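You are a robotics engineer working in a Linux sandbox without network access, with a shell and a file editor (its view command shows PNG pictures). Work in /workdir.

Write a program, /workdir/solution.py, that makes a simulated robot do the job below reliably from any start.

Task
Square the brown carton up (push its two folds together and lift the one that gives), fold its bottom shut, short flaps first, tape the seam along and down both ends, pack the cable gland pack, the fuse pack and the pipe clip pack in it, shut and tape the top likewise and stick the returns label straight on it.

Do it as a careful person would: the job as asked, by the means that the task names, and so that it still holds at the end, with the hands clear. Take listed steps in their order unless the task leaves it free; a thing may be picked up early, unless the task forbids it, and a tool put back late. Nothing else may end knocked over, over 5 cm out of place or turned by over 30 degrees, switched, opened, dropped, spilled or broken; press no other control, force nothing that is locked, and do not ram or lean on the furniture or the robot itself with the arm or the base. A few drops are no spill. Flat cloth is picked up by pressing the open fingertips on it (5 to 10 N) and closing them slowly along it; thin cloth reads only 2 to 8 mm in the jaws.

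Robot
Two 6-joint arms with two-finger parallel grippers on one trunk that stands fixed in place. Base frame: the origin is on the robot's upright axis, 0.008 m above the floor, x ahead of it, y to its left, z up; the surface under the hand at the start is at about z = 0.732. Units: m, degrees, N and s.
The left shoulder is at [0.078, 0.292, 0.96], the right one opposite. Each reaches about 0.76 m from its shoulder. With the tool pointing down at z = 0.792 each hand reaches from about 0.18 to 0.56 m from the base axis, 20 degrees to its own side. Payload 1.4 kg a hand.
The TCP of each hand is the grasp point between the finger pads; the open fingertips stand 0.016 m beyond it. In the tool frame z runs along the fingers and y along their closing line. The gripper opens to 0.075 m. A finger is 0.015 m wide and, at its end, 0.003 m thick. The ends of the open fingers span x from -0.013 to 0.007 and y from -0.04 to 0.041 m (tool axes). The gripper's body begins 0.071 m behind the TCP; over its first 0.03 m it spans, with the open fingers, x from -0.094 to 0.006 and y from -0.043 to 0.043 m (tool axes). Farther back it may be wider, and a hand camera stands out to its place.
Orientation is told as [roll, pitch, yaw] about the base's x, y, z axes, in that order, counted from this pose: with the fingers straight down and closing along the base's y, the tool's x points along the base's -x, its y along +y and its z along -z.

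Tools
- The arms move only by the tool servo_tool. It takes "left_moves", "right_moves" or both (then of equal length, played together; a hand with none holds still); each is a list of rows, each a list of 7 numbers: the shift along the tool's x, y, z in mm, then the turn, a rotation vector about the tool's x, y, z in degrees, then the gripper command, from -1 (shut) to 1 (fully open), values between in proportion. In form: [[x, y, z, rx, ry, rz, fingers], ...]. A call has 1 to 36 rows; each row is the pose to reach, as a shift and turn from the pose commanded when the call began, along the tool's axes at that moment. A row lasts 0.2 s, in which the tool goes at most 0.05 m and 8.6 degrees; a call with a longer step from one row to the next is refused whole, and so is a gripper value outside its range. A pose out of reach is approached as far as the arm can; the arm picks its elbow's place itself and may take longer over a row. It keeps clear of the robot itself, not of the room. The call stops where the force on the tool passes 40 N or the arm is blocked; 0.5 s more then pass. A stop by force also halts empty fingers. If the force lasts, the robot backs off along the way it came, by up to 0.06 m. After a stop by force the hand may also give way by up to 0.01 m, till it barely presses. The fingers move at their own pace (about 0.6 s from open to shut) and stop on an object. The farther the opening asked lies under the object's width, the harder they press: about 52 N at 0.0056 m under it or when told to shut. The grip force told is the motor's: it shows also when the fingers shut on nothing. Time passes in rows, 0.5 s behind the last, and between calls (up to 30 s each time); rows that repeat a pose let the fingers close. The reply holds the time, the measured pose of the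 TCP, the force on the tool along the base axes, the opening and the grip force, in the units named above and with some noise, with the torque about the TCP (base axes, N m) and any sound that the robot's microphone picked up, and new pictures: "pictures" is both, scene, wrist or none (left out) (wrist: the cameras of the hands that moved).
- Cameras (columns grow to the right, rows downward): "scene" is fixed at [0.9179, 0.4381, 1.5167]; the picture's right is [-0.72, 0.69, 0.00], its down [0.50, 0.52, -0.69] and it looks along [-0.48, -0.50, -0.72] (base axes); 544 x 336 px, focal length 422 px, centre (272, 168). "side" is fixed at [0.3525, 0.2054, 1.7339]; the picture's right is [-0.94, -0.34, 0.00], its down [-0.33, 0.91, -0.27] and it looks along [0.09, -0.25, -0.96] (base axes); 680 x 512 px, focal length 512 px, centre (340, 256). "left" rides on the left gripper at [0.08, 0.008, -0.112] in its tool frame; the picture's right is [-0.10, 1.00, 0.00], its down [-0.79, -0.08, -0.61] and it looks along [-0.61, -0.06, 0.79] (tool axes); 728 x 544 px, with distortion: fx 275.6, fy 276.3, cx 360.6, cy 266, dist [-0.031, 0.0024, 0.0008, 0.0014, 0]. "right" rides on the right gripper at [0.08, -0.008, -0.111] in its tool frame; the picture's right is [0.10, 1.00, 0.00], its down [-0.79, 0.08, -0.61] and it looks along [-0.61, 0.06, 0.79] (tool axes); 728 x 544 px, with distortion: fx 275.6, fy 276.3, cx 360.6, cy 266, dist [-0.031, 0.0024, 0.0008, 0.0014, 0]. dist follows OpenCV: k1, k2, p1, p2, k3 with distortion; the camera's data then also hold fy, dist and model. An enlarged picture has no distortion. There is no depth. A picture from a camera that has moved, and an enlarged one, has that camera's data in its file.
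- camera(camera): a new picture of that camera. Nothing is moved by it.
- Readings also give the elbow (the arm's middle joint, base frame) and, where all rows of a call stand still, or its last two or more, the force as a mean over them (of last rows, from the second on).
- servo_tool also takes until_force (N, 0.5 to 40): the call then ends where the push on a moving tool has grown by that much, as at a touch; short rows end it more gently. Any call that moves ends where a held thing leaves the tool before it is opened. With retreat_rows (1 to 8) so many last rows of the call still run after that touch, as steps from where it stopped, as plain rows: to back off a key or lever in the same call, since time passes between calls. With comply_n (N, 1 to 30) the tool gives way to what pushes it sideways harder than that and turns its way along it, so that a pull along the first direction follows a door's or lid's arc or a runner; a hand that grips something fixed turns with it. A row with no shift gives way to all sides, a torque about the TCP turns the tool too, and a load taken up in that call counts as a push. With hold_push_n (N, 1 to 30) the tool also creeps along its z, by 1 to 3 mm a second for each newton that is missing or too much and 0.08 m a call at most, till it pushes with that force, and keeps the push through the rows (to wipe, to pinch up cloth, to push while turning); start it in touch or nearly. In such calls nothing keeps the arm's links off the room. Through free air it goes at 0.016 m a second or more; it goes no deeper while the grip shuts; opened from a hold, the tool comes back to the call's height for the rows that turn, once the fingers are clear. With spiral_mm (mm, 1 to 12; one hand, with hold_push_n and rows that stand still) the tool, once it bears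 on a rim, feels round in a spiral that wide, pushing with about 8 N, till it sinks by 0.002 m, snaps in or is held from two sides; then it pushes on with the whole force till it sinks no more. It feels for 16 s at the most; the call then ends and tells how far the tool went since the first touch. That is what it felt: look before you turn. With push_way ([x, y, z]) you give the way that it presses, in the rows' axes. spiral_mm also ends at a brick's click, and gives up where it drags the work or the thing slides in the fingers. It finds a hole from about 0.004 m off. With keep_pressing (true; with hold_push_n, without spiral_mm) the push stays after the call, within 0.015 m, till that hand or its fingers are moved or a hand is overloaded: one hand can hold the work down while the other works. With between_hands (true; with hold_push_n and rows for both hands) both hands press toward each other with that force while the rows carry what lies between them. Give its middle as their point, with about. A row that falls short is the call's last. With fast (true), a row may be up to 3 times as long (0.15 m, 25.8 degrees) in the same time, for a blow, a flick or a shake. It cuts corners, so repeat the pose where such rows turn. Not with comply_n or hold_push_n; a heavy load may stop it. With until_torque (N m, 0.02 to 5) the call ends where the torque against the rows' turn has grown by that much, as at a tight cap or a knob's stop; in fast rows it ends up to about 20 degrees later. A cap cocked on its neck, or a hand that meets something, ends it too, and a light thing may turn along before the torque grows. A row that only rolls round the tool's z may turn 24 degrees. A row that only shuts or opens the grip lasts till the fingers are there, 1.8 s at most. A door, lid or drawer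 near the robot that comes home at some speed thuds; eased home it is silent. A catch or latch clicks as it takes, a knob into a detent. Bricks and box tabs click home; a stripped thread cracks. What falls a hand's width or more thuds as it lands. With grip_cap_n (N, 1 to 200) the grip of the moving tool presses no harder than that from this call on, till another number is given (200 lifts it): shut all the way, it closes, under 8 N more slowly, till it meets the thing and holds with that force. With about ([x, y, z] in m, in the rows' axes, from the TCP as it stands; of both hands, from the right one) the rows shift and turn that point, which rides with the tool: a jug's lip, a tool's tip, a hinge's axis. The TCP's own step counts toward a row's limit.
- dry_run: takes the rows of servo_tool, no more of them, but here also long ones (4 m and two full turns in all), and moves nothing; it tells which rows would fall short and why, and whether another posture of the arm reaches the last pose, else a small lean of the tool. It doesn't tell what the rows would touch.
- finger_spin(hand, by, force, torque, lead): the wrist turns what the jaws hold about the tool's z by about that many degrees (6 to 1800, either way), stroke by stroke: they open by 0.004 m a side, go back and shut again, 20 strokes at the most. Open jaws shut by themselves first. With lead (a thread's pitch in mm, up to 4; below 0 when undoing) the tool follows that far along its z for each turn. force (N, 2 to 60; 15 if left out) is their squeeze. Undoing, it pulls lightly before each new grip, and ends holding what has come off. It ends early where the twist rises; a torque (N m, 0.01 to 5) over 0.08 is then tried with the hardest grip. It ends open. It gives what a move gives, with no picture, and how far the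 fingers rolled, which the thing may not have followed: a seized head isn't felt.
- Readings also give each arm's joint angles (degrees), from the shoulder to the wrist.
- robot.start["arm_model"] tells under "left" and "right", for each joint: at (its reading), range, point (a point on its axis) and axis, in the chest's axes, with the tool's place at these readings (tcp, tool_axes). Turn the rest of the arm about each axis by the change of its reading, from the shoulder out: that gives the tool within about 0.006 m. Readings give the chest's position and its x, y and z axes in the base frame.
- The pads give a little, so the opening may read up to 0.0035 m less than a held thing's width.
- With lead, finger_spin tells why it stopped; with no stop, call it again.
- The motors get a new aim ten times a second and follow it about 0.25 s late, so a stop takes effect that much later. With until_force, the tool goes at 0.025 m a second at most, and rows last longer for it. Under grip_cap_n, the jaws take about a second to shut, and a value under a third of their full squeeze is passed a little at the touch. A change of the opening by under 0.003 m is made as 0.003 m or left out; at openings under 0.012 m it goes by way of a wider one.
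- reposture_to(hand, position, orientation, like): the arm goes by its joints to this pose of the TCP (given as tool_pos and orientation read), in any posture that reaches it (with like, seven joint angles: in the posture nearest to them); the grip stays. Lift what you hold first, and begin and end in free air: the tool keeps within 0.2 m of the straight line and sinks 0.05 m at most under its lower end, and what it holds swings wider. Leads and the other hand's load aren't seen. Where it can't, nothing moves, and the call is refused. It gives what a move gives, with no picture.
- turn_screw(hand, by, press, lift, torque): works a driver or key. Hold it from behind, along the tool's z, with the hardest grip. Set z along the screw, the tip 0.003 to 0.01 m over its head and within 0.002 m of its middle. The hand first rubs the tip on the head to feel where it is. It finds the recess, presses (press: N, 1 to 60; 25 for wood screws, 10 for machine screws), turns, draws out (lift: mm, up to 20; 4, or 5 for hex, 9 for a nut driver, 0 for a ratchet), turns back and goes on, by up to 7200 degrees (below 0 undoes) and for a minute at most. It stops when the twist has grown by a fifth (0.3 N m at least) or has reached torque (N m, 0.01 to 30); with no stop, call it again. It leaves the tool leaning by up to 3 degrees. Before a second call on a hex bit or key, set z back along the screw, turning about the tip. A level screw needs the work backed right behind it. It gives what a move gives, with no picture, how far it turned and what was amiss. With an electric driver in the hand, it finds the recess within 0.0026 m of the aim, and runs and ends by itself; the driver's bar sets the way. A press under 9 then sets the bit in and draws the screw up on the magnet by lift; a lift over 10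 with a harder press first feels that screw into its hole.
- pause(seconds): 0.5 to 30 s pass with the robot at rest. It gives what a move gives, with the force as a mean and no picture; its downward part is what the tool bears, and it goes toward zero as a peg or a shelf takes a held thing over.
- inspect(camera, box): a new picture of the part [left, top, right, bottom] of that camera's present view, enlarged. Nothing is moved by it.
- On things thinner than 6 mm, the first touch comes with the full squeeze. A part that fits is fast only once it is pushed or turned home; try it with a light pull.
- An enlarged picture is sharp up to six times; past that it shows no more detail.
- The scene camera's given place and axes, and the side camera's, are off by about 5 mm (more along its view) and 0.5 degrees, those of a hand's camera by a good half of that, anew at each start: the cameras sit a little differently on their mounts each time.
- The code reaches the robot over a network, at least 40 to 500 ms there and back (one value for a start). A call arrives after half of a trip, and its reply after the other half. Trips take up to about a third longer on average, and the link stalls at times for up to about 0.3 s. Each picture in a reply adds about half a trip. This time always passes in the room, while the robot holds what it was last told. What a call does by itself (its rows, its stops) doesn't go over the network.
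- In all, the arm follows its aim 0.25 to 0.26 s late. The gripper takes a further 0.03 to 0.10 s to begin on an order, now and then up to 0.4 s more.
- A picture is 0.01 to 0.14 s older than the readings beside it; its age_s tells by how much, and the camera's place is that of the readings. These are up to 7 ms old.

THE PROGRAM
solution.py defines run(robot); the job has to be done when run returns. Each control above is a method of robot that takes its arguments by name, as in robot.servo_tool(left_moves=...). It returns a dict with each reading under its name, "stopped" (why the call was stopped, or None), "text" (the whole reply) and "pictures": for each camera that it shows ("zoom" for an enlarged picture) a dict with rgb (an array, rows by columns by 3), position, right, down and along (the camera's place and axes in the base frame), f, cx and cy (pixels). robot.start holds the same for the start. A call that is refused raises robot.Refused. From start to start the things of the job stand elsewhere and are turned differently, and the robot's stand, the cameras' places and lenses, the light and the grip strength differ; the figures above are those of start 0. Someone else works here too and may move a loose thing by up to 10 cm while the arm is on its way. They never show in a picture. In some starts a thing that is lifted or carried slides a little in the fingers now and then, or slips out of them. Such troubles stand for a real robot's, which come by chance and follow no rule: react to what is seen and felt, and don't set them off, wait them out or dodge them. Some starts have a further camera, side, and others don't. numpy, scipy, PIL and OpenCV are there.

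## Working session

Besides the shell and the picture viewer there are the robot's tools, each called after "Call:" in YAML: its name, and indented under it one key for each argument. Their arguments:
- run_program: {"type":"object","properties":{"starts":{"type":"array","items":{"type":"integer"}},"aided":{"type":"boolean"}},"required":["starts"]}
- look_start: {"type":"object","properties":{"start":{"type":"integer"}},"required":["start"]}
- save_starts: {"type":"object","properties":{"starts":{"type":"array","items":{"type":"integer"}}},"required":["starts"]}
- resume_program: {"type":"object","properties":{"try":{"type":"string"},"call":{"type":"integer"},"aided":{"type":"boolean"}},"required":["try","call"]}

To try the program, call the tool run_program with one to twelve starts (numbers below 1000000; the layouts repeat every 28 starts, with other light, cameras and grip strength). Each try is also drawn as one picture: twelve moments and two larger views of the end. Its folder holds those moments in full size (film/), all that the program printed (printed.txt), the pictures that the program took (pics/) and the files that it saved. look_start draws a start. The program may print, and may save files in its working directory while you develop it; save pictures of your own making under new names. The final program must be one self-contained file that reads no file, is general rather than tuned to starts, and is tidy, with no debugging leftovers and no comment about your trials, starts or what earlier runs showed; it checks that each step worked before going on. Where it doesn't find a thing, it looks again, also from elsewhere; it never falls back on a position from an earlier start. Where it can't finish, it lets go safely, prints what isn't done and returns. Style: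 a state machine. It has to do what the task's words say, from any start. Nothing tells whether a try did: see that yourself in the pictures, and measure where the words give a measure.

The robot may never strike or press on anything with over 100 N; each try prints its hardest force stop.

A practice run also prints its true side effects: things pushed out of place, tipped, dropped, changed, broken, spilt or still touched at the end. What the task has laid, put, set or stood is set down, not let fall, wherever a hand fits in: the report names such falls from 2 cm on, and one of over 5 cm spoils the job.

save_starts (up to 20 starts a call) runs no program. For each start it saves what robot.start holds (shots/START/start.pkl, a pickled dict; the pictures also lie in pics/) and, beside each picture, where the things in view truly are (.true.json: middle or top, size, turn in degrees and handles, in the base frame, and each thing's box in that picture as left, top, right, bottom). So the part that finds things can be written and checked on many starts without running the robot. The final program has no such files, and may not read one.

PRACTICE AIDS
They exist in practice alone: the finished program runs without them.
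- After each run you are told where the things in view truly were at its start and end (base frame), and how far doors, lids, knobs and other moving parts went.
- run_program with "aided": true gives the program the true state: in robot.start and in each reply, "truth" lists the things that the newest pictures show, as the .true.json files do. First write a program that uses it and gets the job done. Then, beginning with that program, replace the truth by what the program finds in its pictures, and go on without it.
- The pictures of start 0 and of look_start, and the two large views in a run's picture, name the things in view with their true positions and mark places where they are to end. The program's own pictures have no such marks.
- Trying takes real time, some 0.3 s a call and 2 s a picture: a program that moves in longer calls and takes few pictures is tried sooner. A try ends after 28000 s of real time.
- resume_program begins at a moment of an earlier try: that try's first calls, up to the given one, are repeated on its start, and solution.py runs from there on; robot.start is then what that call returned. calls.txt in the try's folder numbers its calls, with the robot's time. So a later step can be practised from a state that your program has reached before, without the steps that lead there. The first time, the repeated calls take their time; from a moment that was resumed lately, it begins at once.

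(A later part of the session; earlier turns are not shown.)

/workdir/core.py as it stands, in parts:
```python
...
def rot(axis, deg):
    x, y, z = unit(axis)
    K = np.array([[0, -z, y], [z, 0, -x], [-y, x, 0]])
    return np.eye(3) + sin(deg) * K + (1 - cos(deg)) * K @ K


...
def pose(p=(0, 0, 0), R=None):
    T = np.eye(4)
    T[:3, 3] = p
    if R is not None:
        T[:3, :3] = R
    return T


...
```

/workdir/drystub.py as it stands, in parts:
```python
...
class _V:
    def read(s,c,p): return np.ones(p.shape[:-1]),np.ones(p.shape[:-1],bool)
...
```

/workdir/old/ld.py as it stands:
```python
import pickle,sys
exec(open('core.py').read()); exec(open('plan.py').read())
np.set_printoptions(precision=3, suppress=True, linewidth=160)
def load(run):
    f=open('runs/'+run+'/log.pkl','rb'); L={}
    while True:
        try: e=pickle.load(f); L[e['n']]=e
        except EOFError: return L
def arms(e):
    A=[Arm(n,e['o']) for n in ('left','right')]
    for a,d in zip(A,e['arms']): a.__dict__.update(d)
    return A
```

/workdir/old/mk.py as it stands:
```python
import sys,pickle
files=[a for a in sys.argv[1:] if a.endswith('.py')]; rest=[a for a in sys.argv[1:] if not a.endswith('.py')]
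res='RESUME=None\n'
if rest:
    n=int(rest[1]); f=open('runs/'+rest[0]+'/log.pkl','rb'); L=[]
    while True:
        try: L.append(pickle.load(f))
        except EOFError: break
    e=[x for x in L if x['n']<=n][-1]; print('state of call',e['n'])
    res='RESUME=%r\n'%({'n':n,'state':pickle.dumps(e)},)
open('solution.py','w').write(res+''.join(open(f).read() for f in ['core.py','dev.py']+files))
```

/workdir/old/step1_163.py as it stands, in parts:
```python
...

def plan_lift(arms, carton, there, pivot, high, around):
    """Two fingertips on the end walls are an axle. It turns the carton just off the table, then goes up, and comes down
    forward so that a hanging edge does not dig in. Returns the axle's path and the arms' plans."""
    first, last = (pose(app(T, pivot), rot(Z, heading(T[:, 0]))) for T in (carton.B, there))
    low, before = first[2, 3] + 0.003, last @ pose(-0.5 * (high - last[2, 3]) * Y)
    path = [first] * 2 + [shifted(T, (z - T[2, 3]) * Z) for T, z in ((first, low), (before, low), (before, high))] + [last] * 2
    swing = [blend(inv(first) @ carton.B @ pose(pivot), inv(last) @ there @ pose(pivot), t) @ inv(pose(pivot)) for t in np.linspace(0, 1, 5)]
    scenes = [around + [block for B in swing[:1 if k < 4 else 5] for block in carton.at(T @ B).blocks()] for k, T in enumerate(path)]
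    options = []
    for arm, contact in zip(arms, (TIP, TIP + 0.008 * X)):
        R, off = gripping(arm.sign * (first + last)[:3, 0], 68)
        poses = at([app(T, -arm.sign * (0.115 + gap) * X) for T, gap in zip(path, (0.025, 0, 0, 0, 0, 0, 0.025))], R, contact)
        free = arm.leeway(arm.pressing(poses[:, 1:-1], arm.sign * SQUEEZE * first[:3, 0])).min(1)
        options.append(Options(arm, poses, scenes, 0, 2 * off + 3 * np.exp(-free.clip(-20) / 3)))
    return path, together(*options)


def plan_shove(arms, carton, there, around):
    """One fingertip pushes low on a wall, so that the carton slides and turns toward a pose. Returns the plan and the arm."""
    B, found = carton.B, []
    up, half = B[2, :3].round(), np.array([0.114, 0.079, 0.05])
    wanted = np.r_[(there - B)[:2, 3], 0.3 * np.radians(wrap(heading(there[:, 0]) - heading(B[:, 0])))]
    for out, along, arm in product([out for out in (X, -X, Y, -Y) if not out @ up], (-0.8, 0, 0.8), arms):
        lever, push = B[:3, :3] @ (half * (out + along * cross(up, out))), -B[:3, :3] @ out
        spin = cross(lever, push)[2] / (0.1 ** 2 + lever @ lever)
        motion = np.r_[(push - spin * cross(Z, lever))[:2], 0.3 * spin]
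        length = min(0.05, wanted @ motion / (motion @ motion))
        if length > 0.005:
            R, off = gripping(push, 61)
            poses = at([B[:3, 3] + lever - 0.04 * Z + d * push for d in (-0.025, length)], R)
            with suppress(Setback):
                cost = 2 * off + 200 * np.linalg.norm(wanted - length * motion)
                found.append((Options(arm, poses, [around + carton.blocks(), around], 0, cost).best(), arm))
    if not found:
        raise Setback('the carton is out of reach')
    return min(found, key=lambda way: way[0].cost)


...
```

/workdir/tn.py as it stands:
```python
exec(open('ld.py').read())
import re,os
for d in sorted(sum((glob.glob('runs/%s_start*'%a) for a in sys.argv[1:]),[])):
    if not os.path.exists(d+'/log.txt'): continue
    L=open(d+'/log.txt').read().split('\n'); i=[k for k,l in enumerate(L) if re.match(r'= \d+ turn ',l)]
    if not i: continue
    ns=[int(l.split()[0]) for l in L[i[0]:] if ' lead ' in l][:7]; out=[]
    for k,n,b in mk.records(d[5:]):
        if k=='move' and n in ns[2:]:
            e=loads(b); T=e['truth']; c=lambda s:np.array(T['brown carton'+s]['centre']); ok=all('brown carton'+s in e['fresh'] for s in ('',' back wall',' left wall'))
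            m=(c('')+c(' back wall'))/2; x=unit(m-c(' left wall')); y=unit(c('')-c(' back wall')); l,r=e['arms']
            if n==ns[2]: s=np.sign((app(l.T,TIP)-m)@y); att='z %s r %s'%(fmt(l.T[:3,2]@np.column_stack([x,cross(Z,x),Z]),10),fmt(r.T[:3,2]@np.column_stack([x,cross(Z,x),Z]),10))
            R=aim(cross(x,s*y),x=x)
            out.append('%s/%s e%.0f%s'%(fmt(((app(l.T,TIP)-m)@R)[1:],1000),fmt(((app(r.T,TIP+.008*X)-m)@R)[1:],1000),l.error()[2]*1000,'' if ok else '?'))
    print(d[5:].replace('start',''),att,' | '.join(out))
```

Call:
run_program:
  starts: [440,441,442,443,444,445,446,448]
  aided: true

```text
start 440: the program ran to its end; ended at 1431 s after 941 calls; force stops 1, the hardest at 40 N; side effects: none; picture: runs/165_start440/film.png
truly, at the start (base frame, m): brown carton middle [0.435, -0.019, 0.737], turned -68.0 degrees; cable gland pack middle [0.222, 0.295, 0.755], turned 113.0 degrees; brown carton inside top [0.394, -0.036, 0.813], turned -68.0 degrees; fuse pack middle [0.321, 0.326, 0.745], turned 40.0 degrees; pipe clip pack middle [0.415, 0.523, 0.754], turned 49.0 degrees; returns label middle [0.495, 0.363, 0.81], turned -74.0 degrees; brown carton left bottom flap middle [0.343, -0.019, 0.743], turned to 0.0 degrees (shut 90.0, open 0.0); brown carton front bottom flap middle [0.353, -0.053, 0.737], turned to 0.0 degrees (shut 90.0, open 0.0); label feeder middle [0.52, 0.37, 0.772], turned -74.0 degrees; brown carton left wall middle [0.422, 0.013, 0.743], turned to 2.0 degrees (shut 90.0, open 0.0); brown carton back bottom flap middle [0.41, -0.191, 0.746], turned to 0.0 degrees (shut 90.0, open 0.0); brown carton left top flap middle [0.5, 0.046, 0.743], turned to 0.0 degrees (shut 90.0, open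 0.0); brown carton back wall middle [0.492, -0.158, 0.746], turned to 178.0 degrees (shut 90.0, open 0.0); brown carton right bottom flap middle [0.427, -0.222, 0.739], turned to -0.0 degrees (shut 90.0, open 0.0); brown carton front top flap middle [0.517, 0.015, 0.737], turned to 0.0 degrees (shut 90.0, open 0.0); brown carton right wall middle [0.506, -0.19, 0.739], turned to 2.0 degrees (shut 90.0, open 0.0)
truly, at the end (base frame, m): brown carton middle [0.501, -0.034, 0.787], turned -43.0 degrees; cable gland pack middle [0.513, -0.098, 0.762], turned -50.0 degrees; brown carton inside top [0.449, -0.09, 0.743], turned -43.0 degrees; fuse pack middle [0.489, -0.125, 0.792], turned -45.0 degrees; pipe clip pack middle [0.46, -0.14, 0.761], turned -43.0 degrees; returns label middle [0.472, -0.068, 0.84], turned -134.0 degrees; brown carton back top flap middle [0.426, -0.121, 0.838], turned to 90.2 degrees (shut 90.0, open 0.0); brown carton back wall middle [0.4, -0.149, 0.787], turned to 92.0 degrees (shut 90.0, open 0.0); brown carton right top flap middle [0.503, -0.143, 0.834], turned to 90.0 degrees (shut 90.0, open 0.0); brown carton left top flap middle [0.398, -0.04, 0.834], turned to 90.0 degrees (shut 90.0, open 0.0); label feeder middle [0.52, 0.37, 0.772], turned -74.0 degrees; brown carton front top flap middle [0.475, -0.062, 0.838], turned to 90.3 degrees (shut 90.0, open 0.0); brown carton right wall middle [0.532, -0.168, 0.787], turned to 88.0 degrees (shut 90.0, open 0.0); brown carton back bottom flap middle [0.426, -0.121, 0.737], turned to 90.0 degrees (shut 90.0, open 0.0); brown carton left wall middle [0.369, -0.015, 0.787], turned to 88.0 degrees (shut 90.0, open 0.0); brown carton left bottom flap middle [0.398, -0.04, 0.74], turned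 to 89.7 degrees (shut 90.0, open 0.0)
truly, parts that move: brown carton left bottom flap turns from 90 (shut) to 0 (open) degrees: 0 at the start, 0 to 116.5 on the way, 89.7 at the end; brown carton front bottom flap turns from 90 (shut) to 0 (open) degrees: 0 at the start, -2.1 to 90.3 on the way, 90 at the end; brown carton left wall turns from 90 (shut) to 0 (open) degrees: 2 at the start, 2 to 135 on the way, 88 at the end; brown carton back bottom flap turns from 90 (shut) to 0 (open) degrees: 0 at the start, -16 to 90.3 on the way, 90 at the end; brown carton left top flap turns from 90 (shut) to 0 (open) degrees: 0 at the start, 0 to 114.6 on the way, 90 at the end; brown carton back wall turns from 90 (shut) to 0 (open) degrees: 178 at the start, 45 to 178 on the way, 92 at the end; brown carton right bottom flap turns from 90 (shut) to 0 (open) degrees: -0 at the start, -0 to 111.7 on the way, 89.7 at the end; brown carton front top flap turns from 90 (shut) to 0 (open) degrees: 0 at the start, -9.3 to 90.3 on the way, 90.3 at the end

start 441: the program ran to its end; ended at 937 s after 695 calls; force stops 0; side effects: none; picture: runs/165_start441/film.png
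truly, at the start (base frame, m): brown carton middle [0.396, -0.005, 0.744], turned -69.0 degrees; cable gland pack middle [0.306, 0.358, 0.762], turned -68.0 degrees; brown carton inside top [0.354, -0.021, 0.821], turned -69.0 degrees; fuse pack middle [0.484, 0.485, 0.752], turned -54.0 degrees; pipe clip pack middle [0.546, 0.209, 0.761], turned 132.0 degrees; returns label middle [0.544, 0.347, 0.818], turned -82.0 degrees; brown carton left bottom flap middle [0.304, -0.003, 0.751], turned to 0.0 degrees (shut 90.0, open 0.0); brown carton front bottom flap middle [0.313, -0.037, 0.744], turned to 0.0 degrees (shut 90.0, open 0.0); brown carton left wall middle [0.383, 0.028, 0.751], turned to 2.0 degrees (shut 90.0, open 0.0); brown carton back bottom flap middle [0.368, -0.177, 0.753], turned to 0.0 degrees (shut 90.0, open 0.0); brown carton left top flap middle [0.462, 0.058, 0.751], turned to 0.0 degrees (shut 90.0, open 0.0); brown carton back wall middle [0.45, -0.145, 0.753], turned to 178.0 degrees (shut 90.0, open 0.0); brown carton front top flap middle [0.479, 0.027, 0.744], turned to 0.0 degrees (shut 90.0, open 0.0); brown carton back top flap middle [0.533, -0.113, 0.753], turned to 0.0 degrees (shut 90.0, open 0.0)
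truly, at the end (base frame, m): brown carton middle [0.495, -0.028, 0.795], turned -42.0 degrees; cable gland pack middle [0.505, -0.085, 0.77], turned -45.0 degrees; brown carton inside top [0.444, -0.085, 0.75], turned -42.0 degrees; fuse pack middle [0.486, -0.12, 0.799], turned -43.0 degrees; pipe clip pack middle [0.453, -0.136, 0.768], turned 137.0 degrees; returns label middle [0.465, -0.06, 0.848], turned -132.0 degrees; brown carton back top flap middle [0.422, -0.117, 0.845], turned to 90.2 degrees (shut 90.0, open 0.0); brown carton back wall middle [0.396, -0.146, 0.795], turned to 92.0 degrees (shut 90.0, open 0.0); brown carton right top flap middle [0.5, -0.137, 0.842], turned to 90.0 degrees (shut 90.0, open 0.0); brown carton left top flap middle [0.391, -0.037, 0.842], turned to 90.0 degrees (shut 90.0, open 0.0); brown carton front top flap middle [0.469, -0.056, 0.845], turned to 90.3 degrees (shut 90.0, open 0.0); brown carton right wall middle [0.529, -0.161, 0.795], turned to 88.0 degrees (shut 90.0, open 0.0); brown carton back bottom flap middle [0.422, -0.117, 0.744], turned to 90.0 degrees (shut 90.0, open 0.0); label feeder middle [0.569, 0.351, 0.78], turned -82.0 degrees; brown carton left wall middle [0.362, -0.012, 0.795], turned to 88.0 degrees (shut 90.0, open 0.0); brown carton left bottom flap middle [0.391, -0.037, 0.748], turned to 89.7 degrees (shut 90.0, open 0.0)
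truly, parts that move: brown carton left bottom flap turns from 90 (shut) to 0 (open) degrees: 0 at the start, 0 to 115.6 on the way, 89.7 at the end; brown carton front bottom flap turns from 90 (shut) to 0 (open) degrees: 0 at the start, 0 to 90.3 on the way, 90 at the end; brown carton left wall turns from 90 (shut) to 0 (open) degrees: 2 at the start, 2 to 135 on the way, 88 at the end; brown carton back bottom flap turns from 90 (shut) to 0 (open) degrees: 0 at the start, -9.9 to 90.3 on the way, 90 at the end; brown carton left top flap turns from 90 (shut) to 0 (open) degrees: 0 at the start, 0 to 118.5 on the way, 90 at the end; brown carton back wall turns from 90 (shut) to 0 (open) degrees: 178 at the start, 45 to 178 on the way, 92 at the end; brown carton front top flap turns from 90 (shut) to 0 (open) degrees: 0 at the start, -9.3 to 90.3 on the way, 90.3 at the end; brown carton back top flap turns from 90 (shut) to 0 (open) degrees: 0 at the start, -0.5 to 90.3 on the way, 90.2 at the end

start 442: the program ran to its end; ended at 1200 s after 717 calls; force stops 0; side effects: none; picture: runs/165_start442/film.png
truly, at the start (base frame, m): brown carton middle [0.388, 0.018, 0.737], turned -83.0 degrees; cable gland pack middle [0.335, 0.222, 0.755], turned -67.0 degrees; brown carton inside top [0.344, 0.013, 0.813], turned -83.0 degrees; fuse pack middle [0.437, 0.198, 0.745], turned -172.0 degrees; pipe clip pack middle [0.287, 0.366, 0.754], turned -46.0 degrees; returns label middle [0.553, 0.252, 0.81], turned -97.0 degrees; brown carton front bottom flap middle [0.3, 0.007, 0.737], turned to 0.0 degrees (shut 90.0, open 0.0); brown carton left bottom flap middle [0.299, 0.043, 0.743], turned to 0.0 degrees (shut 90.0, open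 0.0); brown carton left wall middle [0.384, 0.053, 0.743], turned to 2.0 degrees (shut 90.0, open 0.0); brown carton back bottom flap middle [0.318, -0.141, 0.746], turned to 0.0 degrees (shut 90.0, open 0.0); brown carton back wall middle [0.406, -0.131, 0.746], turned to 178.0 degrees (shut 90.0, open 0.0); brown carton right wall middle [0.41, -0.166, 0.739], turned to 2.0 degrees (shut 90.0, open 0.0); brown carton left top flap middle [0.468, 0.063, 0.743], turned to 0.0 degrees (shut 90.0, open 0.0); brown carton front top flap middle [0.476, 0.029, 0.737], turned to 0.0 degrees (shut 90.0, open 0.0); brown carton back top flap middle [0.494, -0.12, 0.746], turned to 0.0 degrees (shut 90.0, open 0.0); brown carton right top flap middle [0.495, -0.155, 0.739], turned to -0.0 degrees (shut 90.0, open 0.0)
truly, at the end (base frame, m): brown carton middle [0.492, -0.031, 0.787], turned -44.0 degrees; cable gland pack middle [0.495, -0.089, 0.762], turned -45.0 degrees; brown carton inside top [0.439, -0.086, 0.743], turned -44.0 degrees; fuse pack middle [0.481, -0.125, 0.791], turned 135.0 degrees; pipe clip pack middle [0.457, -0.145, 0.761], turned -43.0 degrees; returns label middle [0.466, -0.067, 0.84], turned -134.0 degrees; brown carton back top flap middle [0.416, -0.117, 0.838], turned to 90.2 degrees (shut 90.0, open 0.0); brown carton back wall middle [0.389, -0.145, 0.787], turned to 91.9 degrees (shut 90.0, open 0.0); brown carton right top flap middle [0.493, -0.139, 0.834], turned to 90.0 degrees (shut 90.0, open 0.0); brown carton left top flap middle [0.388, -0.036, 0.834], turned to 90.0 degrees (shut 90.0, open 0.0); brown carton front top flap middle [0.466, -0.058, 0.838], turned to 90.3 degrees (shut 90.0, open 0.0); brown carton right wall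 middle [0.521, -0.165, 0.787], turned to 88.1 degrees (shut 90.0, open 0.0); brown carton back bottom flap middle [0.416, -0.117, 0.737], turned to 90.0 degrees (shut 90.0, open 0.0); label feeder middle [0.579, 0.249, 0.772], turned -97.0 degrees; brown carton left wall middle [0.36, -0.011, 0.787], turned to 88.1 degrees (shut 90.0, open 0.0); brown carton left bottom flap middle [0.388, -0.036, 0.74], turned to 89.7 degrees (shut 90.0, open 0.0)
truly, parts that move: brown carton front bottom flap turns from 90 (shut) to 0 (open) degrees: 0 at the start, 0 to 90.3 on the way, 90 at the end; brown carton left bottom flap turns from 90 (shut) to 0 (open) degrees: 0 at the start, 0 to 115.4 on the way, 89.7 at the end; brown carton left wall turns from 90 (shut) to 0 (open) degrees: 2 at the start, 2 to 135 on the way, 88.1 at the end; brown carton back bottom flap turns from 90 (shut) to 0 (open) degrees: 0 at the start, -8.2 to 90.3 on the way, 90 at the end; brown carton back wall turns from 90 (shut) to 0 (open) degrees: 178 at the start, 45 to 178 on the way, 91.9 at the end; brown carton right wall turns from 90 (shut) to 0 (open) degrees: 2 at the start, 2 to 135 on the way, 88.1 at the end; brown carton left top flap turns from 90 (shut) to 0 (open) degrees: 0 at the start, 0 to 120.4 on the way, 90 at the end; brown carton front top flap turns from 90 (shut) to 0 (open) degrees: 0 at the start, -9 to 90.3 on the way, 90.3 at the end

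start 443: the program ran to its end; ended at 1152 s after 743 calls; force stops 0; side effects: none; picture: runs/165_start443/film.png
truly, at the start (base frame, m): cable gland pack middle [0.324, 0.29, 0.766], turned -86.0 degrees; brown carton inside top [0.493, 0.095, 0.824], turned -111.0 degrees; fuse pack middle [0.514, 0.427, 0.756], turned 118.0 degrees; pipe clip pack middle [0.372, 0.435, 0.765], turned -1.0 degrees; returns label middle [0.554, 0.307, 0.821], turned -88.0 degrees; brown carton back bottom flap middle [0.398, -0.029, 0.757], turned to 0.0 degrees (shut 90.0, open 0.0); brown carton right bottom flap middle [0.389, -0.063, 0.75], turned to -0.0 degrees (shut 90.0, open 0.0); brown carton back wall middle [0.481, -0.061, 0.757], turned to 178.0 degrees (shut 90.0, open 0.0); brown carton right wall middle [0.468, -0.094, 0.75], turned to 2.0 degrees (shut 90.0, open 0.0); brown carton front bottom flap middle [0.452, 0.111, 0.748], turned to 0.0 degrees (shut 90.0, open 0.0); brown carton left bottom flap middle [0.468, 0.142, 0.754], turned to 0.0 degrees (shut 90.0, open 0.0); brown carton right top flap middle [0.548, -0.125, 0.75], turned to -0.0 degrees (shut 90.0, open 0.0); brown carton back top flap middle [0.564, -0.093, 0.757], turned to 0.0 degrees (shut 90.0, open 0.0); brown carton left wall middle [0.547, 0.111, 0.754], turned to 2.0 degrees (shut 90.0, open 0.0); brown carton front top flap middle [0.618, 0.047, 0.748], turned to 0.0 degrees (shut 90.0, open 0.0); brown carton left top flap middle [0.627, 0.081, 0.754], turned to 0.0 degrees (shut 90.0, open 0.0)
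truly, at the end (base frame, m): brown carton middle [0.497, -0.038, 0.798], turned -43.0 degrees; cable gland pack middle [0.507, -0.1, 0.773], turned -50.0 degrees; brown carton inside top [0.445, -0.094, 0.754], turned -43.0 degrees; fuse pack middle [0.487, -0.132, 0.803], turned 135.0 degrees; pipe clip pack middle [0.462, -0.151, 0.772], turned -42.0 degrees; returns label middle [0.468, -0.069, 0.851], turned -133.0 degrees; brown carton back top flap middle [0.422, -0.125, 0.849], turned to 90.2 degrees (shut 90.0, open 0.0); brown carton back wall middle [0.395, -0.153, 0.798], turned to 92.0 degrees (shut 90.0, open 0.0); brown carton right top flap middle [0.499, -0.147, 0.845], turned to 90.0 degrees (shut 90.0, open 0.0); brown carton left top flap middle [0.394, -0.044, 0.845], turned to 90.0 degrees (shut 90.0, open 0.0); brown carton front top flap middle [0.471, -0.066, 0.849], turned to 90.3 degrees (shut 90.0, open 0.0); blue tape gun middle [0.482, -0.4, 0.775], turned 11.0 degrees; brown carton right wall middle [0.528, -0.173, 0.798], turned to 88.0 degrees (shut 90.0, open 0.0); brown carton back bottom flap middle [0.422, -0.125, 0.748], turned to 90.0 degrees (shut 90.0, open 0.0); brown carton left wall middle [0.365, -0.019, 0.798], turned to 88.0 degrees (shut 90.0, open 0.0); label feeder middle [0.58, 0.308, 0.783], turned -88.0 degrees
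truly, parts that move: brown carton back bottom flap turns from 90 (shut) to 0 (open) degrees: 0 at the start, -13.2 to 90.3 on the way, 90 at the end; brown carton right bottom flap turns from 90 (shut) to 0 (open) degrees: -0 at the start, -0 to 114.7 on the way, 89.7 at the end; brown carton back wall turns from 90 (shut) to 0 (open) degrees: 178 at the start, 45 to 178 on the way, 92 at the end; brown carton right wall turns from 90 (shut) to 0 (open) degrees: 2 at the start, 2 to 135 on the way, 88 at the end; brown carton front bottom flap turns from 90 (shut) to 0 (open) degrees: 0 at the start, 0 to 90.3 on the way, 90 at the end; brown carton left bottom flap turns from 90 (shut) to 0 (open) degrees: 0 at the start, 0 to 117.7 on the way, 89.7 at the end; brown carton right top flap turns from 90 (shut) to 0 (open) degrees: -0 at the start, -0 to 110.9 on the way, 90 at the end; brown carton back top flap turns from 90 (shut) to 0 (open) degrees: 0 at the start, 0 to 90.3 on the way, 90.2 at the end

start 444: the program ran to its end; ended at 1029 s after 732 calls; force stops 0; side effects: none; picture: runs/165_start444/film.png
truly, at the start (base frame, m): brown carton middle [0.387, -0.242, 0.733], turned -105.0 degrees; cable gland pack middle [0.33, 0.02, 0.751], turned 42.0 degrees; brown carton inside top [0.343, -0.231, 0.81], turned -105.0 degrees; fuse pack middle [0.451, -0.008, 0.741], turned -155.0 degrees; pipe clip pack middle [0.535, 0.15, 0.75], turned 135.0 degrees; returns label middle [0.63, -0.014, 0.807], turned -109.0 degrees; brown carton front bottom flap middle [0.301, -0.219, 0.733], turned to 0.0 degrees (shut 90.0, open 0.0); brown carton back bottom flap middle [0.262, -0.364, 0.742], turned to 0.0 degrees (shut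 90.0, open 0.0); brown carton left bottom flap middle [0.313, -0.186, 0.74], turned to 0.0 degrees (shut 90.0, open 0.0); brown carton back wall middle [0.348, -0.387, 0.742], turned to 178.0 degrees (shut 90.0, open 0.0); brown carton left wall middle [0.396, -0.208, 0.74], turned to 2.0 degrees (shut 90.0, open 0.0); brown carton right bottom flap middle [0.257, -0.399, 0.736], turned to -0.0 degrees (shut 90.0, open 0.0); brown carton right wall middle [0.339, -0.421, 0.736], turned to 2.0 degrees (shut 90.0, open 0.0); brown carton front top flap middle [0.473, -0.265, 0.733], turned to 0.0 degrees (shut 90.0, open 0.0); brown carton left top flap middle [0.478, -0.23, 0.74], turned to 0.0 degrees (shut 90.0, open 0.0); brown carton back top flap middle [0.434, -0.41, 0.742], turned to 0.0 degrees (shut 90.0, open 0.0)
truly, at the end (base frame, m): brown carton middle [0.473, -0.066, 0.784], turned -44.0 degrees; cable gland pack middle [0.479, -0.125, 0.759], turned 133.0 degrees; brown carton inside top [0.419, -0.121, 0.739], turned -44.0 degrees; fuse pack middle [0.457, -0.159, 0.788], turned 135.0 degrees; pipe clip pack middle [0.429, -0.177, 0.758], turned 140.0 degrees; returns label middle [0.444, -0.097, 0.837], turned -134.0 degrees; brown carton back top flap middle [0.396, -0.152, 0.834], turned to 90.2 degrees (shut 90.0, open 0.0); brown carton back wall middle [0.369, -0.18, 0.784], turned to 92.0 degrees (shut 90.0, open 0.0); brown carton right top flap middle [0.473, -0.175, 0.831], turned to 90.0 degrees (shut 90.0, open 0.0); brown carton left top flap middle [0.369, -0.071, 0.831], turned to 90.0 degrees (shut 90.0, open 0.0); brown carton front top flap middle [0.446, -0.093, 0.834], turned to 90.3 degrees (shut 90.0, open 0.0); brown carton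 right wall middle [0.501, -0.201, 0.784], turned to 88.0 degrees (shut 90.0, open 0.0); brown carton back bottom flap middle [0.396, -0.152, 0.733], turned to 90.0 degrees (shut 90.0, open 0.0); brown carton left wall middle [0.341, -0.045, 0.784], turned to 88.0 degrees (shut 90.0, open 0.0); brown carton left bottom flap middle [0.369, -0.071, 0.737], turned to 89.7 degrees (shut 90.0, open 0.0); brown carton front bottom flap middle [0.446, -0.093, 0.733], turned to 90.0 degrees (shut 90.0, open 0.0)
truly, parts that move: brown carton front bottom flap turns from 90 (shut) to 0 (open) degrees: 0 at the start, -0.4 to 90.3 on the way, 90 at the end; brown carton back bottom flap turns from 90 (shut) to 0 (open) degrees: 0 at the start, -12.5 to 90.3 on the way, 90 at the end; brown carton left bottom flap turns from 90 (shut) to 0 (open) degrees: 0 at the start, 0 to 115.6 on the way, 89.7 at the end; brown carton back wall turns from 90 (shut) to 0 (open) degrees: 178 at the start, 45 to 178 on the way, 92 at the end; brown carton left wall turns from 90 (shut) to 0 (open) degrees: 2 at the start, 2 to 135 on the way, 88 at the end; brown carton right bottom flap turns from 90 (shut) to 0 (open) degrees: -0 at the start, -0 to 114.1 on the way, 89.7 at the end; brown carton right wall turns from 90 (shut) to 0 (open) degrees: 2 at the start, 2 to 135 on the way, 88 at the end; brown carton front top flap turns from 90 (shut) to 0 (open) degrees: 0 at the start, -7.5 to 90.3 on the way, 90.3 at the end

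start 445: the program ran to its end; ended at 1036 s after 761 calls; force stops 0; side effects: none; picture: runs/165_start445/film.png
truly, at the start (base frame, m): brown carton middle [0.392, -0.165, 0.738], turned -102.0 degrees; cable gland pack middle [0.598, 0.221, 0.756], turned 178.0 degrees; brown carton inside top [0.348, -0.155, 0.814], turned -102.0 degrees; fuse pack middle [0.456, -0.01, 0.746], turned -13.0 degrees; pipe clip pack middle [0.581, 0.022, 0.755], turned 168.0 degrees; returns label middle [0.698, -0.005, 0.811], turned -101.0 degrees; brown carton left wall middle [0.399, -0.13, 0.744], turned to 2.0 degrees (shut 90.0, open 0.0); brown carton front bottom flap middle [0.305, -0.146, 0.738], turned to 0.0 degrees (shut 90.0, open 0.0); brown carton left bottom flap middle [0.316, -0.112, 0.744], turned to 0.0 degrees (shut 90.0, open 0.0); brown carton back wall middle [0.36, -0.311, 0.747], turned to 178.0 degrees (shut 90.0, open 0.0); brown carton back bottom flap middle [0.273, -0.293, 0.747], turned to 0.0 degrees (shut 90.0, open 0.0); brown carton left top flap middle [0.482, -0.148, 0.744], turned to 0.0 degrees (shut 90.0, open 0.0); brown carton front top flap middle [0.479, -0.183, 0.738], turned to 0.0 degrees (shut 90.0, open 0.0); brown carton right wall middle [0.353, -0.346, 0.74], turned to 2.0 degrees (shut 90.0, open 0.0); brown carton right bottom flap middle [0.27, -0.328, 0.74], turned to -0.0 degrees (shut 90.0, open 0.0); brown carton back top flap middle [0.447, -0.33, 0.747], turned to 0.0 degrees (shut 90.0, open 0.0)
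truly, at the end (base frame, m): brown carton middle [0.507, -0.047, 0.788], turned -43.0 degrees; cable gland pack middle [0.512, -0.105, 0.763], turned 132.0 degrees; brown carton inside top [0.455, -0.103, 0.744], turned -43.0 degrees; fuse pack middle [0.493, -0.136, 0.793], turned -45.0 degrees; pipe clip pack middle [0.467, -0.159, 0.762], turned 138.0 degrees; returns label middle [0.488, -0.083, 0.841], turned -133.0 degrees; brown carton back top flap middle [0.432, -0.135, 0.839], turned to 90.2 degrees (shut 90.0, open 0.0); brown carton back wall middle [0.406, -0.162, 0.788], turned to 92.0 degrees (shut 90.0, open 0.0); brown carton right top flap middle [0.509, -0.156, 0.835], turned to 89.9 degrees (shut 90.0, open 0.0); brown carton left top flap middle [0.403, -0.053, 0.835], turned to 89.9 degrees (shut 90.0, open 0.0); brown carton front top flap middle [0.481, -0.075, 0.839], turned to 90.2 degrees (shut 90.0, open 0.0); brown carton right wall middle [0.538, -0.181, 0.788], turned to 88.0 degrees (shut 90.0, open 0.0); brown carton back bottom flap middle [0.432, -0.135, 0.738], turned to 90.0 degrees (shut 90.0, open 0.0); brown carton left wall middle [0.375, -0.028, 0.788], turned to 88.0 degrees (shut 90.0, open 0.0); brown carton left bottom flap middle [0.403, -0.053, 0.741], turned to 89.7 degrees (shut 90.0, open 0.0); brown carton front bottom flap middle [0.481, -0.075, 0.738], turned to 90.0 degrees (shut 90.0, open 0.0)
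truly, parts that move: brown carton left wall turns from 90 (shut) to 0 (open) degrees: 2 at the start, 2 to 135 on the way, 88 at the end; brown carton front bottom flap turns from 90 (shut) to 0 (open) degrees: 0 at the start, 0 to 90.3 on the way, 90 at the end; brown carton left bottom flap turns from 90 (shut) to 0 (open) degrees: 0 at the start, 0 to 116.2 on the way, 89.7 at the end; brown carton back wall turns from 90 (shut) to 0 (open) degrees: 178 at the start, 45 to 178 on the way, 92 at the end; brown carton back bottom flap turns from 90 (shut) to 0 (open) degrees: 0 at the start, -8.6 to 90.3 on the way, 90 at the end; brown carton left top flap turns from 90 (shut) to 0 (open) degrees: 0 at the start, 0 to 113.1 on the way, 89.9 at the end; brown carton front top flap turns from 90 (shut) to 0 (open) degrees: 0 at the start, -9 to 90.3 on the way, 90.2 at the end; brown carton right wall turns from 90 (shut) to 0 (open) degrees: 2 at the start, 2 to 135 on the way, 88 at the end

start 446: the program ran to its end; ended at 1152 s after 713 calls; force stops 0; side effects: none; picture: runs/165_start446/film.png
truly, at the start (base frame, m): brown carton middle [0.381, -0.164, 0.733], turned -8.0 degrees; cable gland pack middle [0.314, 0.105, 0.751], turned -75.0 degrees; brown carton inside top [0.374, -0.208, 0.81], turned -8.0 degrees; fuse pack middle [0.479, 0.254, 0.741], turned 36.0 degrees; pipe clip pack middle [0.45, 0.106, 0.75], turned 132.0 degrees; returns label middle [0.563, 0.1, 0.807], turned -89.0 degrees; brown carton left bottom flap middle [0.334, -0.243, 0.74], turned to 0.0 degrees (shut 90.0, open 0.0); brown carton left wall middle [0.346, -0.159, 0.74], turned to 2.0 degrees (shut 90.0, open 0.0); brown carton front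 bottom flap middle [0.368, -0.252, 0.733], turned to 0.0 degrees (shut 90.0, open 0.0); brown carton left top flap middle [0.358, -0.075, 0.74], turned to 0.0 degrees (shut 90.0, open 0.0); brown carton front top flap middle [0.393, -0.076, 0.733], turned to 0.0 degrees (shut 90.0, open 0.0); brown carton back bottom flap middle [0.516, -0.274, 0.742], turned to 0.0 degrees (shut 90.0, open 0.0); brown carton back wall middle [0.529, -0.186, 0.742], turned to 178.0 degrees (shut 90.0, open 0.0); brown carton back top flap middle [0.542, -0.098, 0.742], turned to 0.0 degrees (shut 90.0, open 0.0); brown carton right top flap middle [0.576, -0.107, 0.736], turned to -0.0 degrees (shut 90.0, open 0.0); leaflet middle [0.756, -0.252, 0.864], turned -89.0 degrees
truly, at the end (base frame, m): brown carton middle [0.482, -0.043, 0.784], turned -43.0 degrees; cable gland pack middle [0.492, -0.097, 0.759], turned -48.0 degrees; brown carton inside top [0.43, -0.099, 0.739], turned -43.0 degrees; fuse pack middle [0.467, -0.133, 0.788], turned -45.0 degrees; pipe clip pack middle [0.448, -0.158, 0.758], turned 137.0 degrees; returns label middle [0.459, -0.079, 0.836], turned -133.0 degrees; brown carton back top flap middle [0.407, -0.131, 0.834], turned to 90.2 degrees (shut 90.0, open 0.0); brown carton back wall middle [0.381, -0.159, 0.784], turned to 91.9 degrees (shut 90.0, open 0.0); brown carton right top flap middle [0.485, -0.152, 0.831], turned to 90.0 degrees (shut 90.0, open 0.0); brown carton left top flap middle [0.378, -0.05, 0.831], turned to 90.0 degrees (shut 90.0, open 0.0); brown carton front top flap middle [0.456, -0.071, 0.834], turned to 90.3 degrees (shut 90.0, open 0.0); brown carton right wall middle [0.513, -0.177, 0.784], turned to 88.1 degrees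 (shut 90.0, open 0.0); brown carton back bottom flap middle [0.407, -0.131, 0.733], turned to 90.0 degrees (shut 90.0, open 0.0); brown carton left wall middle [0.35, -0.025, 0.784], turned to 88.1 degrees (shut 90.0, open 0.0); brown carton left bottom flap middle [0.378, -0.05, 0.737], turned to 89.7 degrees (shut 90.0, open 0.0); brown carton front bottom flap middle [0.456, -0.071, 0.733], turned to 90.0 degrees (shut 90.0, open 0.0)
truly, parts that move: brown carton left bottom flap turns from 90 (shut) to 0 (open) degrees: 0 at the start, 0 to 113 on the way, 89.7 at the end; brown carton left wall turns from 90 (shut) to 0 (open) degrees: 2 at the start, 2 to 135 on the way, 88.1 at the end; brown carton front bottom flap turns from 90 (shut) to 0 (open) degrees: 0 at the start, -3.3 to 90.3 on the way, 90 at the end; brown carton left top flap turns from 90 (shut) to 0 (open) degrees: 0 at the start, 0 to 116.6 on the way, 90 at the end; brown carton front top flap turns from 90 (shut) to 0 (open) degrees: 0 at the start, -9.5 to 90.3 on the way, 90.3 at the end; brown carton back bottom flap turns from 90 (shut) to 0 (open) degrees: 0 at the start, -12.1 to 90.3 on the way, 90 at the end; brown carton back wall turns from 90 (shut) to 0 (open) degrees: 178 at the start, 45 to 178 on the way, 91.9 at the end; brown carton back top flap turns from 90 (shut) to 0 (open) degrees: 0 at the start, -0.5 to 90.3 on the way, 90.2 at the end

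start 448: the program ran to its end; ended at 988 s after 739 calls; force stops 0; side effects: none; picture: runs/165_start448/film.png
truly, at the start (base frame, m): brown carton middle [0.435, -0.124, 0.744], turned -12.0 degrees; cable gland pack middle [0.339, 0.168, 0.762], turned -89.0 degrees; brown carton inside top [0.426, -0.168, 0.821], turned -12.0 degrees; fuse pack middle [0.453, 0.214, 0.752], turned -22.0 degrees; pipe clip pack middle [0.441, 0.32, 0.761], turned 171.0 degrees; returns label middle [0.566, 0.17, 0.817], turned -117.0 degrees; brown carton left wall middle [0.401, -0.117, 0.751], turned to 2.0 degrees (shut 90.0, open 0.0); brown carton left top flap middle [0.418, -0.034, 0.751], turned to 0.0 degrees (shut 90.0, open 0.0); brown carton left bottom flap middle [0.383, -0.2, 0.751], turned to 0.0 degrees (shut 90.0, open 0.0); brown carton front top flap middle [0.453, -0.037, 0.744], turned to 0.0 degrees (shut 90.0, open 0.0); brown carton front bottom flap middle [0.417, -0.211, 0.744], turned to 0.0 degrees (shut 90.0, open 0.0); brown carton back wall middle [0.582, -0.154, 0.753], turned to 178.0 degrees (shut 90.0, open 0.0); brown carton back top flap middle [0.6, -0.067, 0.753], turned to 0.0 degrees (shut 90.0, open 0.0); brown carton back bottom flap middle [0.564, -0.241, 0.753], turned to 0.0 degrees (shut 90.0, open 0.0); brown carton right top flap middle [0.633, -0.078, 0.747], turned to -0.0 degrees (shut 90.0, open 0.0); label feeder middle [0.589, 0.158, 0.78], turned -117.0 degrees
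truly, at the end (base frame, m): brown carton middle [0.496, -0.04, 0.795], turned -43.0 degrees; cable gland pack middle [0.506, -0.105, 0.769], turned -46.0 degrees; brown carton inside top [0.444, -0.096, 0.75], turned -43.0 degrees; fuse pack middle [0.481, -0.134, 0.799], turned -44.0 degrees; pipe clip pack middle [0.455, -0.149, 0.768], turned 137.0 degrees; returns label middle [0.468, -0.077, 0.847], turned -133.0 degrees; brown carton back top flap middle [0.421, -0.128, 0.845], turned to 90.2 degrees (shut 90.0, open 0.0); brown carton back wall middle [0.395, -0.156, 0.795], turned to 91.9 degrees (shut 90.0, open 0.0); brown carton right top flap middle [0.498, -0.149, 0.841], turned to 90.0 degrees (shut 90.0, open 0.0); brown carton left top flap middle [0.392, -0.047, 0.841], turned to 90.0 degrees (shut 90.0, open 0.0); brown carton front top flap middle [0.47, -0.068, 0.845], turned to 90.3 degrees (shut 90.0, open 0.0); brown carton right wall middle [0.527, -0.174, 0.795], turned to 88.1 degrees (shut 90.0, open 0.0); brown carton back bottom flap middle [0.421, -0.128, 0.744], turned to 90.0 degrees (shut 90.0, open 0.0); brown carton left wall middle [0.364, -0.022, 0.795], turned to 88.1 degrees (shut 90.0, open 0.0); blue tape gun middle [0.506, -0.487, 0.771], turned 8.0 degrees; brown carton left bottom flap middle [0.392, -0.047, 0.748], turned to 89.7 degrees (shut 90.0, open 0.0)
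truly, parts that move: brown carton left wall turns from 90 (shut) to 0 (open) degrees: 2 at the start, 2 to 135 on the way, 88.1 at the end; brown carton left top flap turns from 90 (shut) to 0 (open) degrees: 0 at the start, 0 to 117.1 on the way, 90 at the end; brown carton left bottom flap turns from 90 (shut) to 0 (open) degrees: 0 at the start, 0 to 121.6 on the way, 89.7 at the end; brown carton front top flap turns from 90 (shut) to 0 (open) degrees: 0 at the start, -9.2 to 90.3 on the way, 90.3 at the end; brown carton front bottom flap turns from 90 (shut) to 0 (open) degrees: 0 at the start, 0 to 90.3 on the way, 90 at the end; brown carton back wall turns from 90 (shut) to 0 (open) degrees: 178 at the start, 45 to 178 on the way, 91.9 at the end; brown carton back top flap turns from 90 (shut) to 0 (open) degrees: 0 at the start, 0 to 90.3 on the way, 90.2 at the end; brown carton back bottom flap turns from 90 (shut) to 0 (open) degrees: 0 at the start, -7.7 to 90.3 on the way, 90 at the end
```

```bash
cd /workdir; ./sm 165 | cut -c1-420; ./rips 165 | cut -c1-200
```

```text
440: start_tape@248 !STOP 249 row 36 (right hand): the held thing left the tool | !SOUND 249 [thud] | !SETBACK 250 an arm has been stopped [start_tape, travel, go, move, play, play] | turn@428 !SETBACK 445 the carton has slipped from between the hands [turn, lift_by_walls, lead] | END in check_label@931 941 1537s (12 events)
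441: END in check_label@685 695 1136s (0 events)
442: turn@320 !SETBACK 335 the carton has slipped from between the hands [turn, lift_by_walls, lead] | END in check_label@707 717 1331s (1 events)
443: turn_gun@132 !STOP 142 row 5 (right hand): the held thing left the tool | !SETBACK 143 an arm has been stopped [turn_gun, put, travel, go, move, play, play] | turn@340 !SETBACK 358 the carton has slipped from between the hands [turn, lift_by_walls, lead] | END in check_label@733 743 1280s (3 events)
444: END in check_label@722 732 1204s (0 events)
445: turn@348 !reach 364 right [ -8.  60.  37.  89.  22. -62.] | !SETBACK 364 the carton has slipped from between the hands [turn, lift_by_walls, lead] | !reach 365 right [ -8.  60.  37.  89.  22. -62.] | END in check_label@751 761 1233s (3 events)
446: END in check_label@703 713 1318s (0 events)
448: turn@316 !reach 332 right [-10.  55.  46.  90.  20. -65.] | !reach 333 right [-10.  55.  45.  90.  20. -65.] | !SETBACK 333 the carton has slipped from between the hands [turn, lift_by_walls, lead] | !reach 334 right [-10.  55.  45.  90.  20. -65.] | END in check_label@729 739 1201s (5 events)
165_440  s248:! s368:..RRR......RRR f386:RRRRRRRRR.......RRR...<snap416> s770:..RRR......RRR f788:RRRRRRRRR.......RRR...<snap818>
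165_441  s254:..RRR......R.RR f273:RRRRRRRRR.......RRR...<snap303> s564:..RRR......R.RR f583:RRRRRRRRR.......RRR...<snap613>
165_442  s254:..RRR......RRR f272:RRRRRRRRR.......R.RR...<snap303> s587:..RRR......R.RR f606:RRRRRRRRR.......RRR...<snap636>
165_443  s283:..RRR......RRR f301:RRRRRRRRR.......RRR...<snap331> s613:..RRR......RRR f631:RRRRRRRRR.......RRR...<snap661>
165_444  s294:..RRR......R.RR f313:RR.RRR.RRRR.......RRR...<snap345> s598:..RRR......R.RR f618:RRRRR.RRRR.......RRR...<snap649>
165_445  s284:..RRR......R.RR f303:R.RRRRRRRR.......RRR...<snap334> s616:..RRR......R.RR f636:RRRRRRRRR.......R.................R...<snap682>
165_446  s280:..RRR......R.RR f299:RR.RRRRRRR.......RRR...<snap330> s581:..RRR......RRR f599:RR.RRRRRRR.......RRR...<snap630>
165_448  s254:..RRR......R.RR f273:RRRRRRRRR......RRR...<snap302> s591:..RRR......R.RR f611:RRR.................RRRRR.......RRR...<snap657>
```

```bash
cd /workdir && python3 tn2.py 164 165 | cut -c1-150; python3 tn.py 164 165 | cut -c1-150; for s in 440 442 445 448; do grep " lead " runs/165_start$s/log.txt | sed 's/wall [0-9]* [^@]*@/@/; s/ g 0//g' | sed -n 4,8p; done
```

```text
164_437 SLIP 0 -7/22 18/56 | -16/8 0/41 e 7,9 1,-3 | -17/8 0/41 e 5,8 2,-0 [91, 91, 143, 180]
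165_440 SLIP 3 -19/11 29/51 | -18/-2 13/40 e 5,9 -1,-3 | -13/-1 14/35 e 17,32 31,9 [90, 91, 180, 180]
165_441      1 -18/12 30/51 | -18/-2 13/41 e 4,8 -0,-1 | -19/-2 13/40 e 2,4 1,4 [91, 91, 150, 179]
runs/165_start442 short
165_443 SLIP 2 -9/21 32/52 | -17/7 12/40 e 5,8 -2,-4 | -12/6 14/35 e 19,32 32,7 [91, 91, 180, 180]
165_444      1 -8/27 23/-57 | -13/15 31/-45 e 4,6 -0,-1 | -13/13 30/-45 e 5,9 1,-3 [91, 92, 147, 180]
165_445 SLIP 3 -9/20 30/51 | -17/7 13/40 e 5,9 -0,-3 | -12/6 15/35 e 19,33 31,10 [91, 91, 180, 180]
165_446      2 -16/13 26/49 | -19/3 12/40 e 4,4 -0,-4 | -18/2 12/40 e 5,9 -1,-1 [91, 90, 142, 180]
165_448 SLIP 3 -8/21 34/53 | -17/8 13/40 e 4,7 1,-2 | -11/5 15/35 e 19,36 30,11 [91, 92, 180, 180]
164_437 z 9,-3,-3 r -5,8,-3 22,5/38,10 e2 | 23,-1/38,9 e7 | 19,-2/36,10 e9 | 42,-7/46,3 e8 | 80,27/76,30 e39
165_440 z 9,-2,-3 r -6,7,-3 42,3/46,5 e-0 | 39,-2/45,4 e3 | 39,-6/48,6 e9 | 145,-13/121,-15 e32 | 149,-13/126,-21 e-1
165_441 z 9,-2,-3 r -6,8,-3 36,4/43,3 e-0 | 37,-2/44,3 e6 | 33,-6/44,3 e8 | 49,1/44,7 e4 | 47,9/44,7 e3
165_442 z 9,-2,-3 r -6,8,-3 39,8/45,9 e-1 | 38,2/44,10 e2 | 36,2/47,8 e4 | 142,-39/116,-33 e33 | 149,-41/123,-38 e2
165_443 z 9,-2,-3 r -5,8,-3 20,11/35,13 e-1 | 21,6/34,13 e3 | 23,1/35,12 e8 | 138,-53/112,-55 e32 | 143,-57/115,-61 e0
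165_444 z 9,-4,-3 r -5,6,-6 25,5/36,8 e1 | 26,-1/35,9 e5 | 28,0/36,8 e6 | 47,-2/43,5 e9 | 48,7/48,5 e6
165_445 z 9,-2,-3 r -5,8,-3 29,2/45,6 e2 | 31,-1/43,6 e4 | 36,-3/46,6 e9 | 146,-85/122,-82 e33 | 151,-89/130,-86 e-0
165_446 z 9,-2,-3 r -6,7,-3 35,5/46,7 e-0 | 36,-0/47,6 e3 | 34,-1/49,6 e4 | 50,3/47,13 e9 | 48,15/45,17 e5
165_448 z 9,-2,-3 r -5,8,-3 32,6/42,10 e3 | 32,-1/42,10 e8 | 32,-0/43,10 e7 | 144,-48/120,-58 e36 | 150,-51/127,-63 e1
  440 lead l 330,-43,864 e 2,-1,3 F 5,-5,0 | r 498,-200,866 e -0,1,-1 F -5,5,1 # @448,-98,863 y-42 t90 
  441 lead l 359,12,870 e 2,-4,9 F 0,-2,3 | r 485,-178,864 e 1,-1,-3 F -4,7,1 # @461,-68,863 y-55 t91 
  442 lead l 403,25,958 e 7,-16,32 F -1,1,1 | r 503,-128,941 e -21,24,9 F -1,0,1 # @446,-74,814 y-60 t180 
  443 lead l 394,40,962 e -3,-1,-1 F -1,2,1 | r 521,-149,946 e -3,3,1 F 0,-0,-0 # @446,-74,814 y-60 t180 
  444 lead l 377,70,967 e -2,-1,-1 F -4,4,3 | r 542,-181,952 e -0,1,1 F 0,-0,0 # @446,-74,814 y-60 t180 
  330 lead l 311,-38,859 e 1,-0,2 F 6,-6,-1 | r 483,-190,861 e -3,1,-2 F -6,4,1 # @428,-90,863 y-41 t90 
  331 lead l 315,-17,862 e -1,-3,4 F 2,-3,2 | r 443,-206,861 e 0,1,-2 F -5,5,1 # @416,-96,862 y-55 t91 
  332 lead l 361,-5,954 e 5,-17,33 F 1,-1,-0 | r 463,-159,935 e -20,23,7 F -1,-1,2 # @385,-112,814 y-56 t180 
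  333 lead l 354,10,961 e -2,-2,2 F -2,3,1 | r 481,-178,943 e -2,4,3 F 0,-1,0 # @385,-112,814 y-56 t180 
  334 lead l 336,40,965 e -1,-2,1 F -4,4,3 | r 502,-210,946 e -0,2,1 F 0,-1,-0 # @385,-112,814 y-56 t180 
  359 lead l 327,-59,866 e 2,-4,4 F 5,-4,0 | r 498,-209,865 e -1,2,-3 F -6,5,1 # @441,-112,864 y-39 t91 
  360 lead l 347,-19,871 e 0,-6,9 F 3,-5,1 | r 476,-205,865 e 2,1,-3 F -4,6,1 # @448,-97,865 y-54 t91 
  361 lead l 392,-7,960 e 4,-19,33 F -0,0,0 | r 494,-157,942 e -20,24,10 F 0,-0,1 # @376,-137,814 y-57 t180 
  362 lead l 385,10,965 e -3,-2,-0 F -2,3,1 | r 513,-178,950 e -1,3,3 F -0,-0,-1 # @376,-137,814 y-57 t180 
  363 lead l 369,41,970 e -0,-1,0 F -4,4,2 | r 540,-210,954 e 7,1,1 F -3,-1,0 # @374,-134,891 y-57 t180 
  328 lead l 325,-48,873 e 0,-4,8 F 4,-3,1 | r 501,-191,868 e -2,3,-3 F -6,4,1 # @438,-94,871 y-37 t91 
  329 lead l 324,-24,872 e -4,-7,7 F 4,-5,1 | r 457,-208,869 e 2,2,-2 F -5,4,1 # @422,-99,871 y-52 t92 
  330 lead l 373,-11,965 e 5,-20,36 F -2,2,1 | r 477,-162,946 e -19,23,11 F 0,-0,1 # @386,-131,821 y-60 t180 
  331 lead l 365,7,972 e -3,-2,1 F -2,2,1 | r 493,-182,954 e -2,3,2 F 0,-0,-0 # @386,-131,821 y-60 t180 
  332 lead l 348,37,976 e -1,-1,0 F -4,4,2 | r 513,-211,958 e -1,3,2 F -1,-1,0 # @386,-131,821 y-60 t180 
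```

```bash
cd /workdir && cat > x2.py <<'E'

def on_its_side(room, work): return work @ pose((0, 0.03, 0.079), rot(Z, -12) @ rot(X, 90))
import inspect as _i
_src=%r
exec(_src)
E
python3 - <<'E'
import re
s=open('/workdir/old/step1_163.py').read(); f=s[s.index('def plan_lift'):s.index('def plan_shove')]
open('/workdir/x2.py','w').write("\ndef on_its_side(room, work): return work @ pose((0, 0.03, 0.079), rot(Z, -12) @ rot(X, 90))\n"+f)
E
python3 mk.py until=turn,turn 165_start442 turn_over x2.py
```

```text
resume 165_start442 314
```

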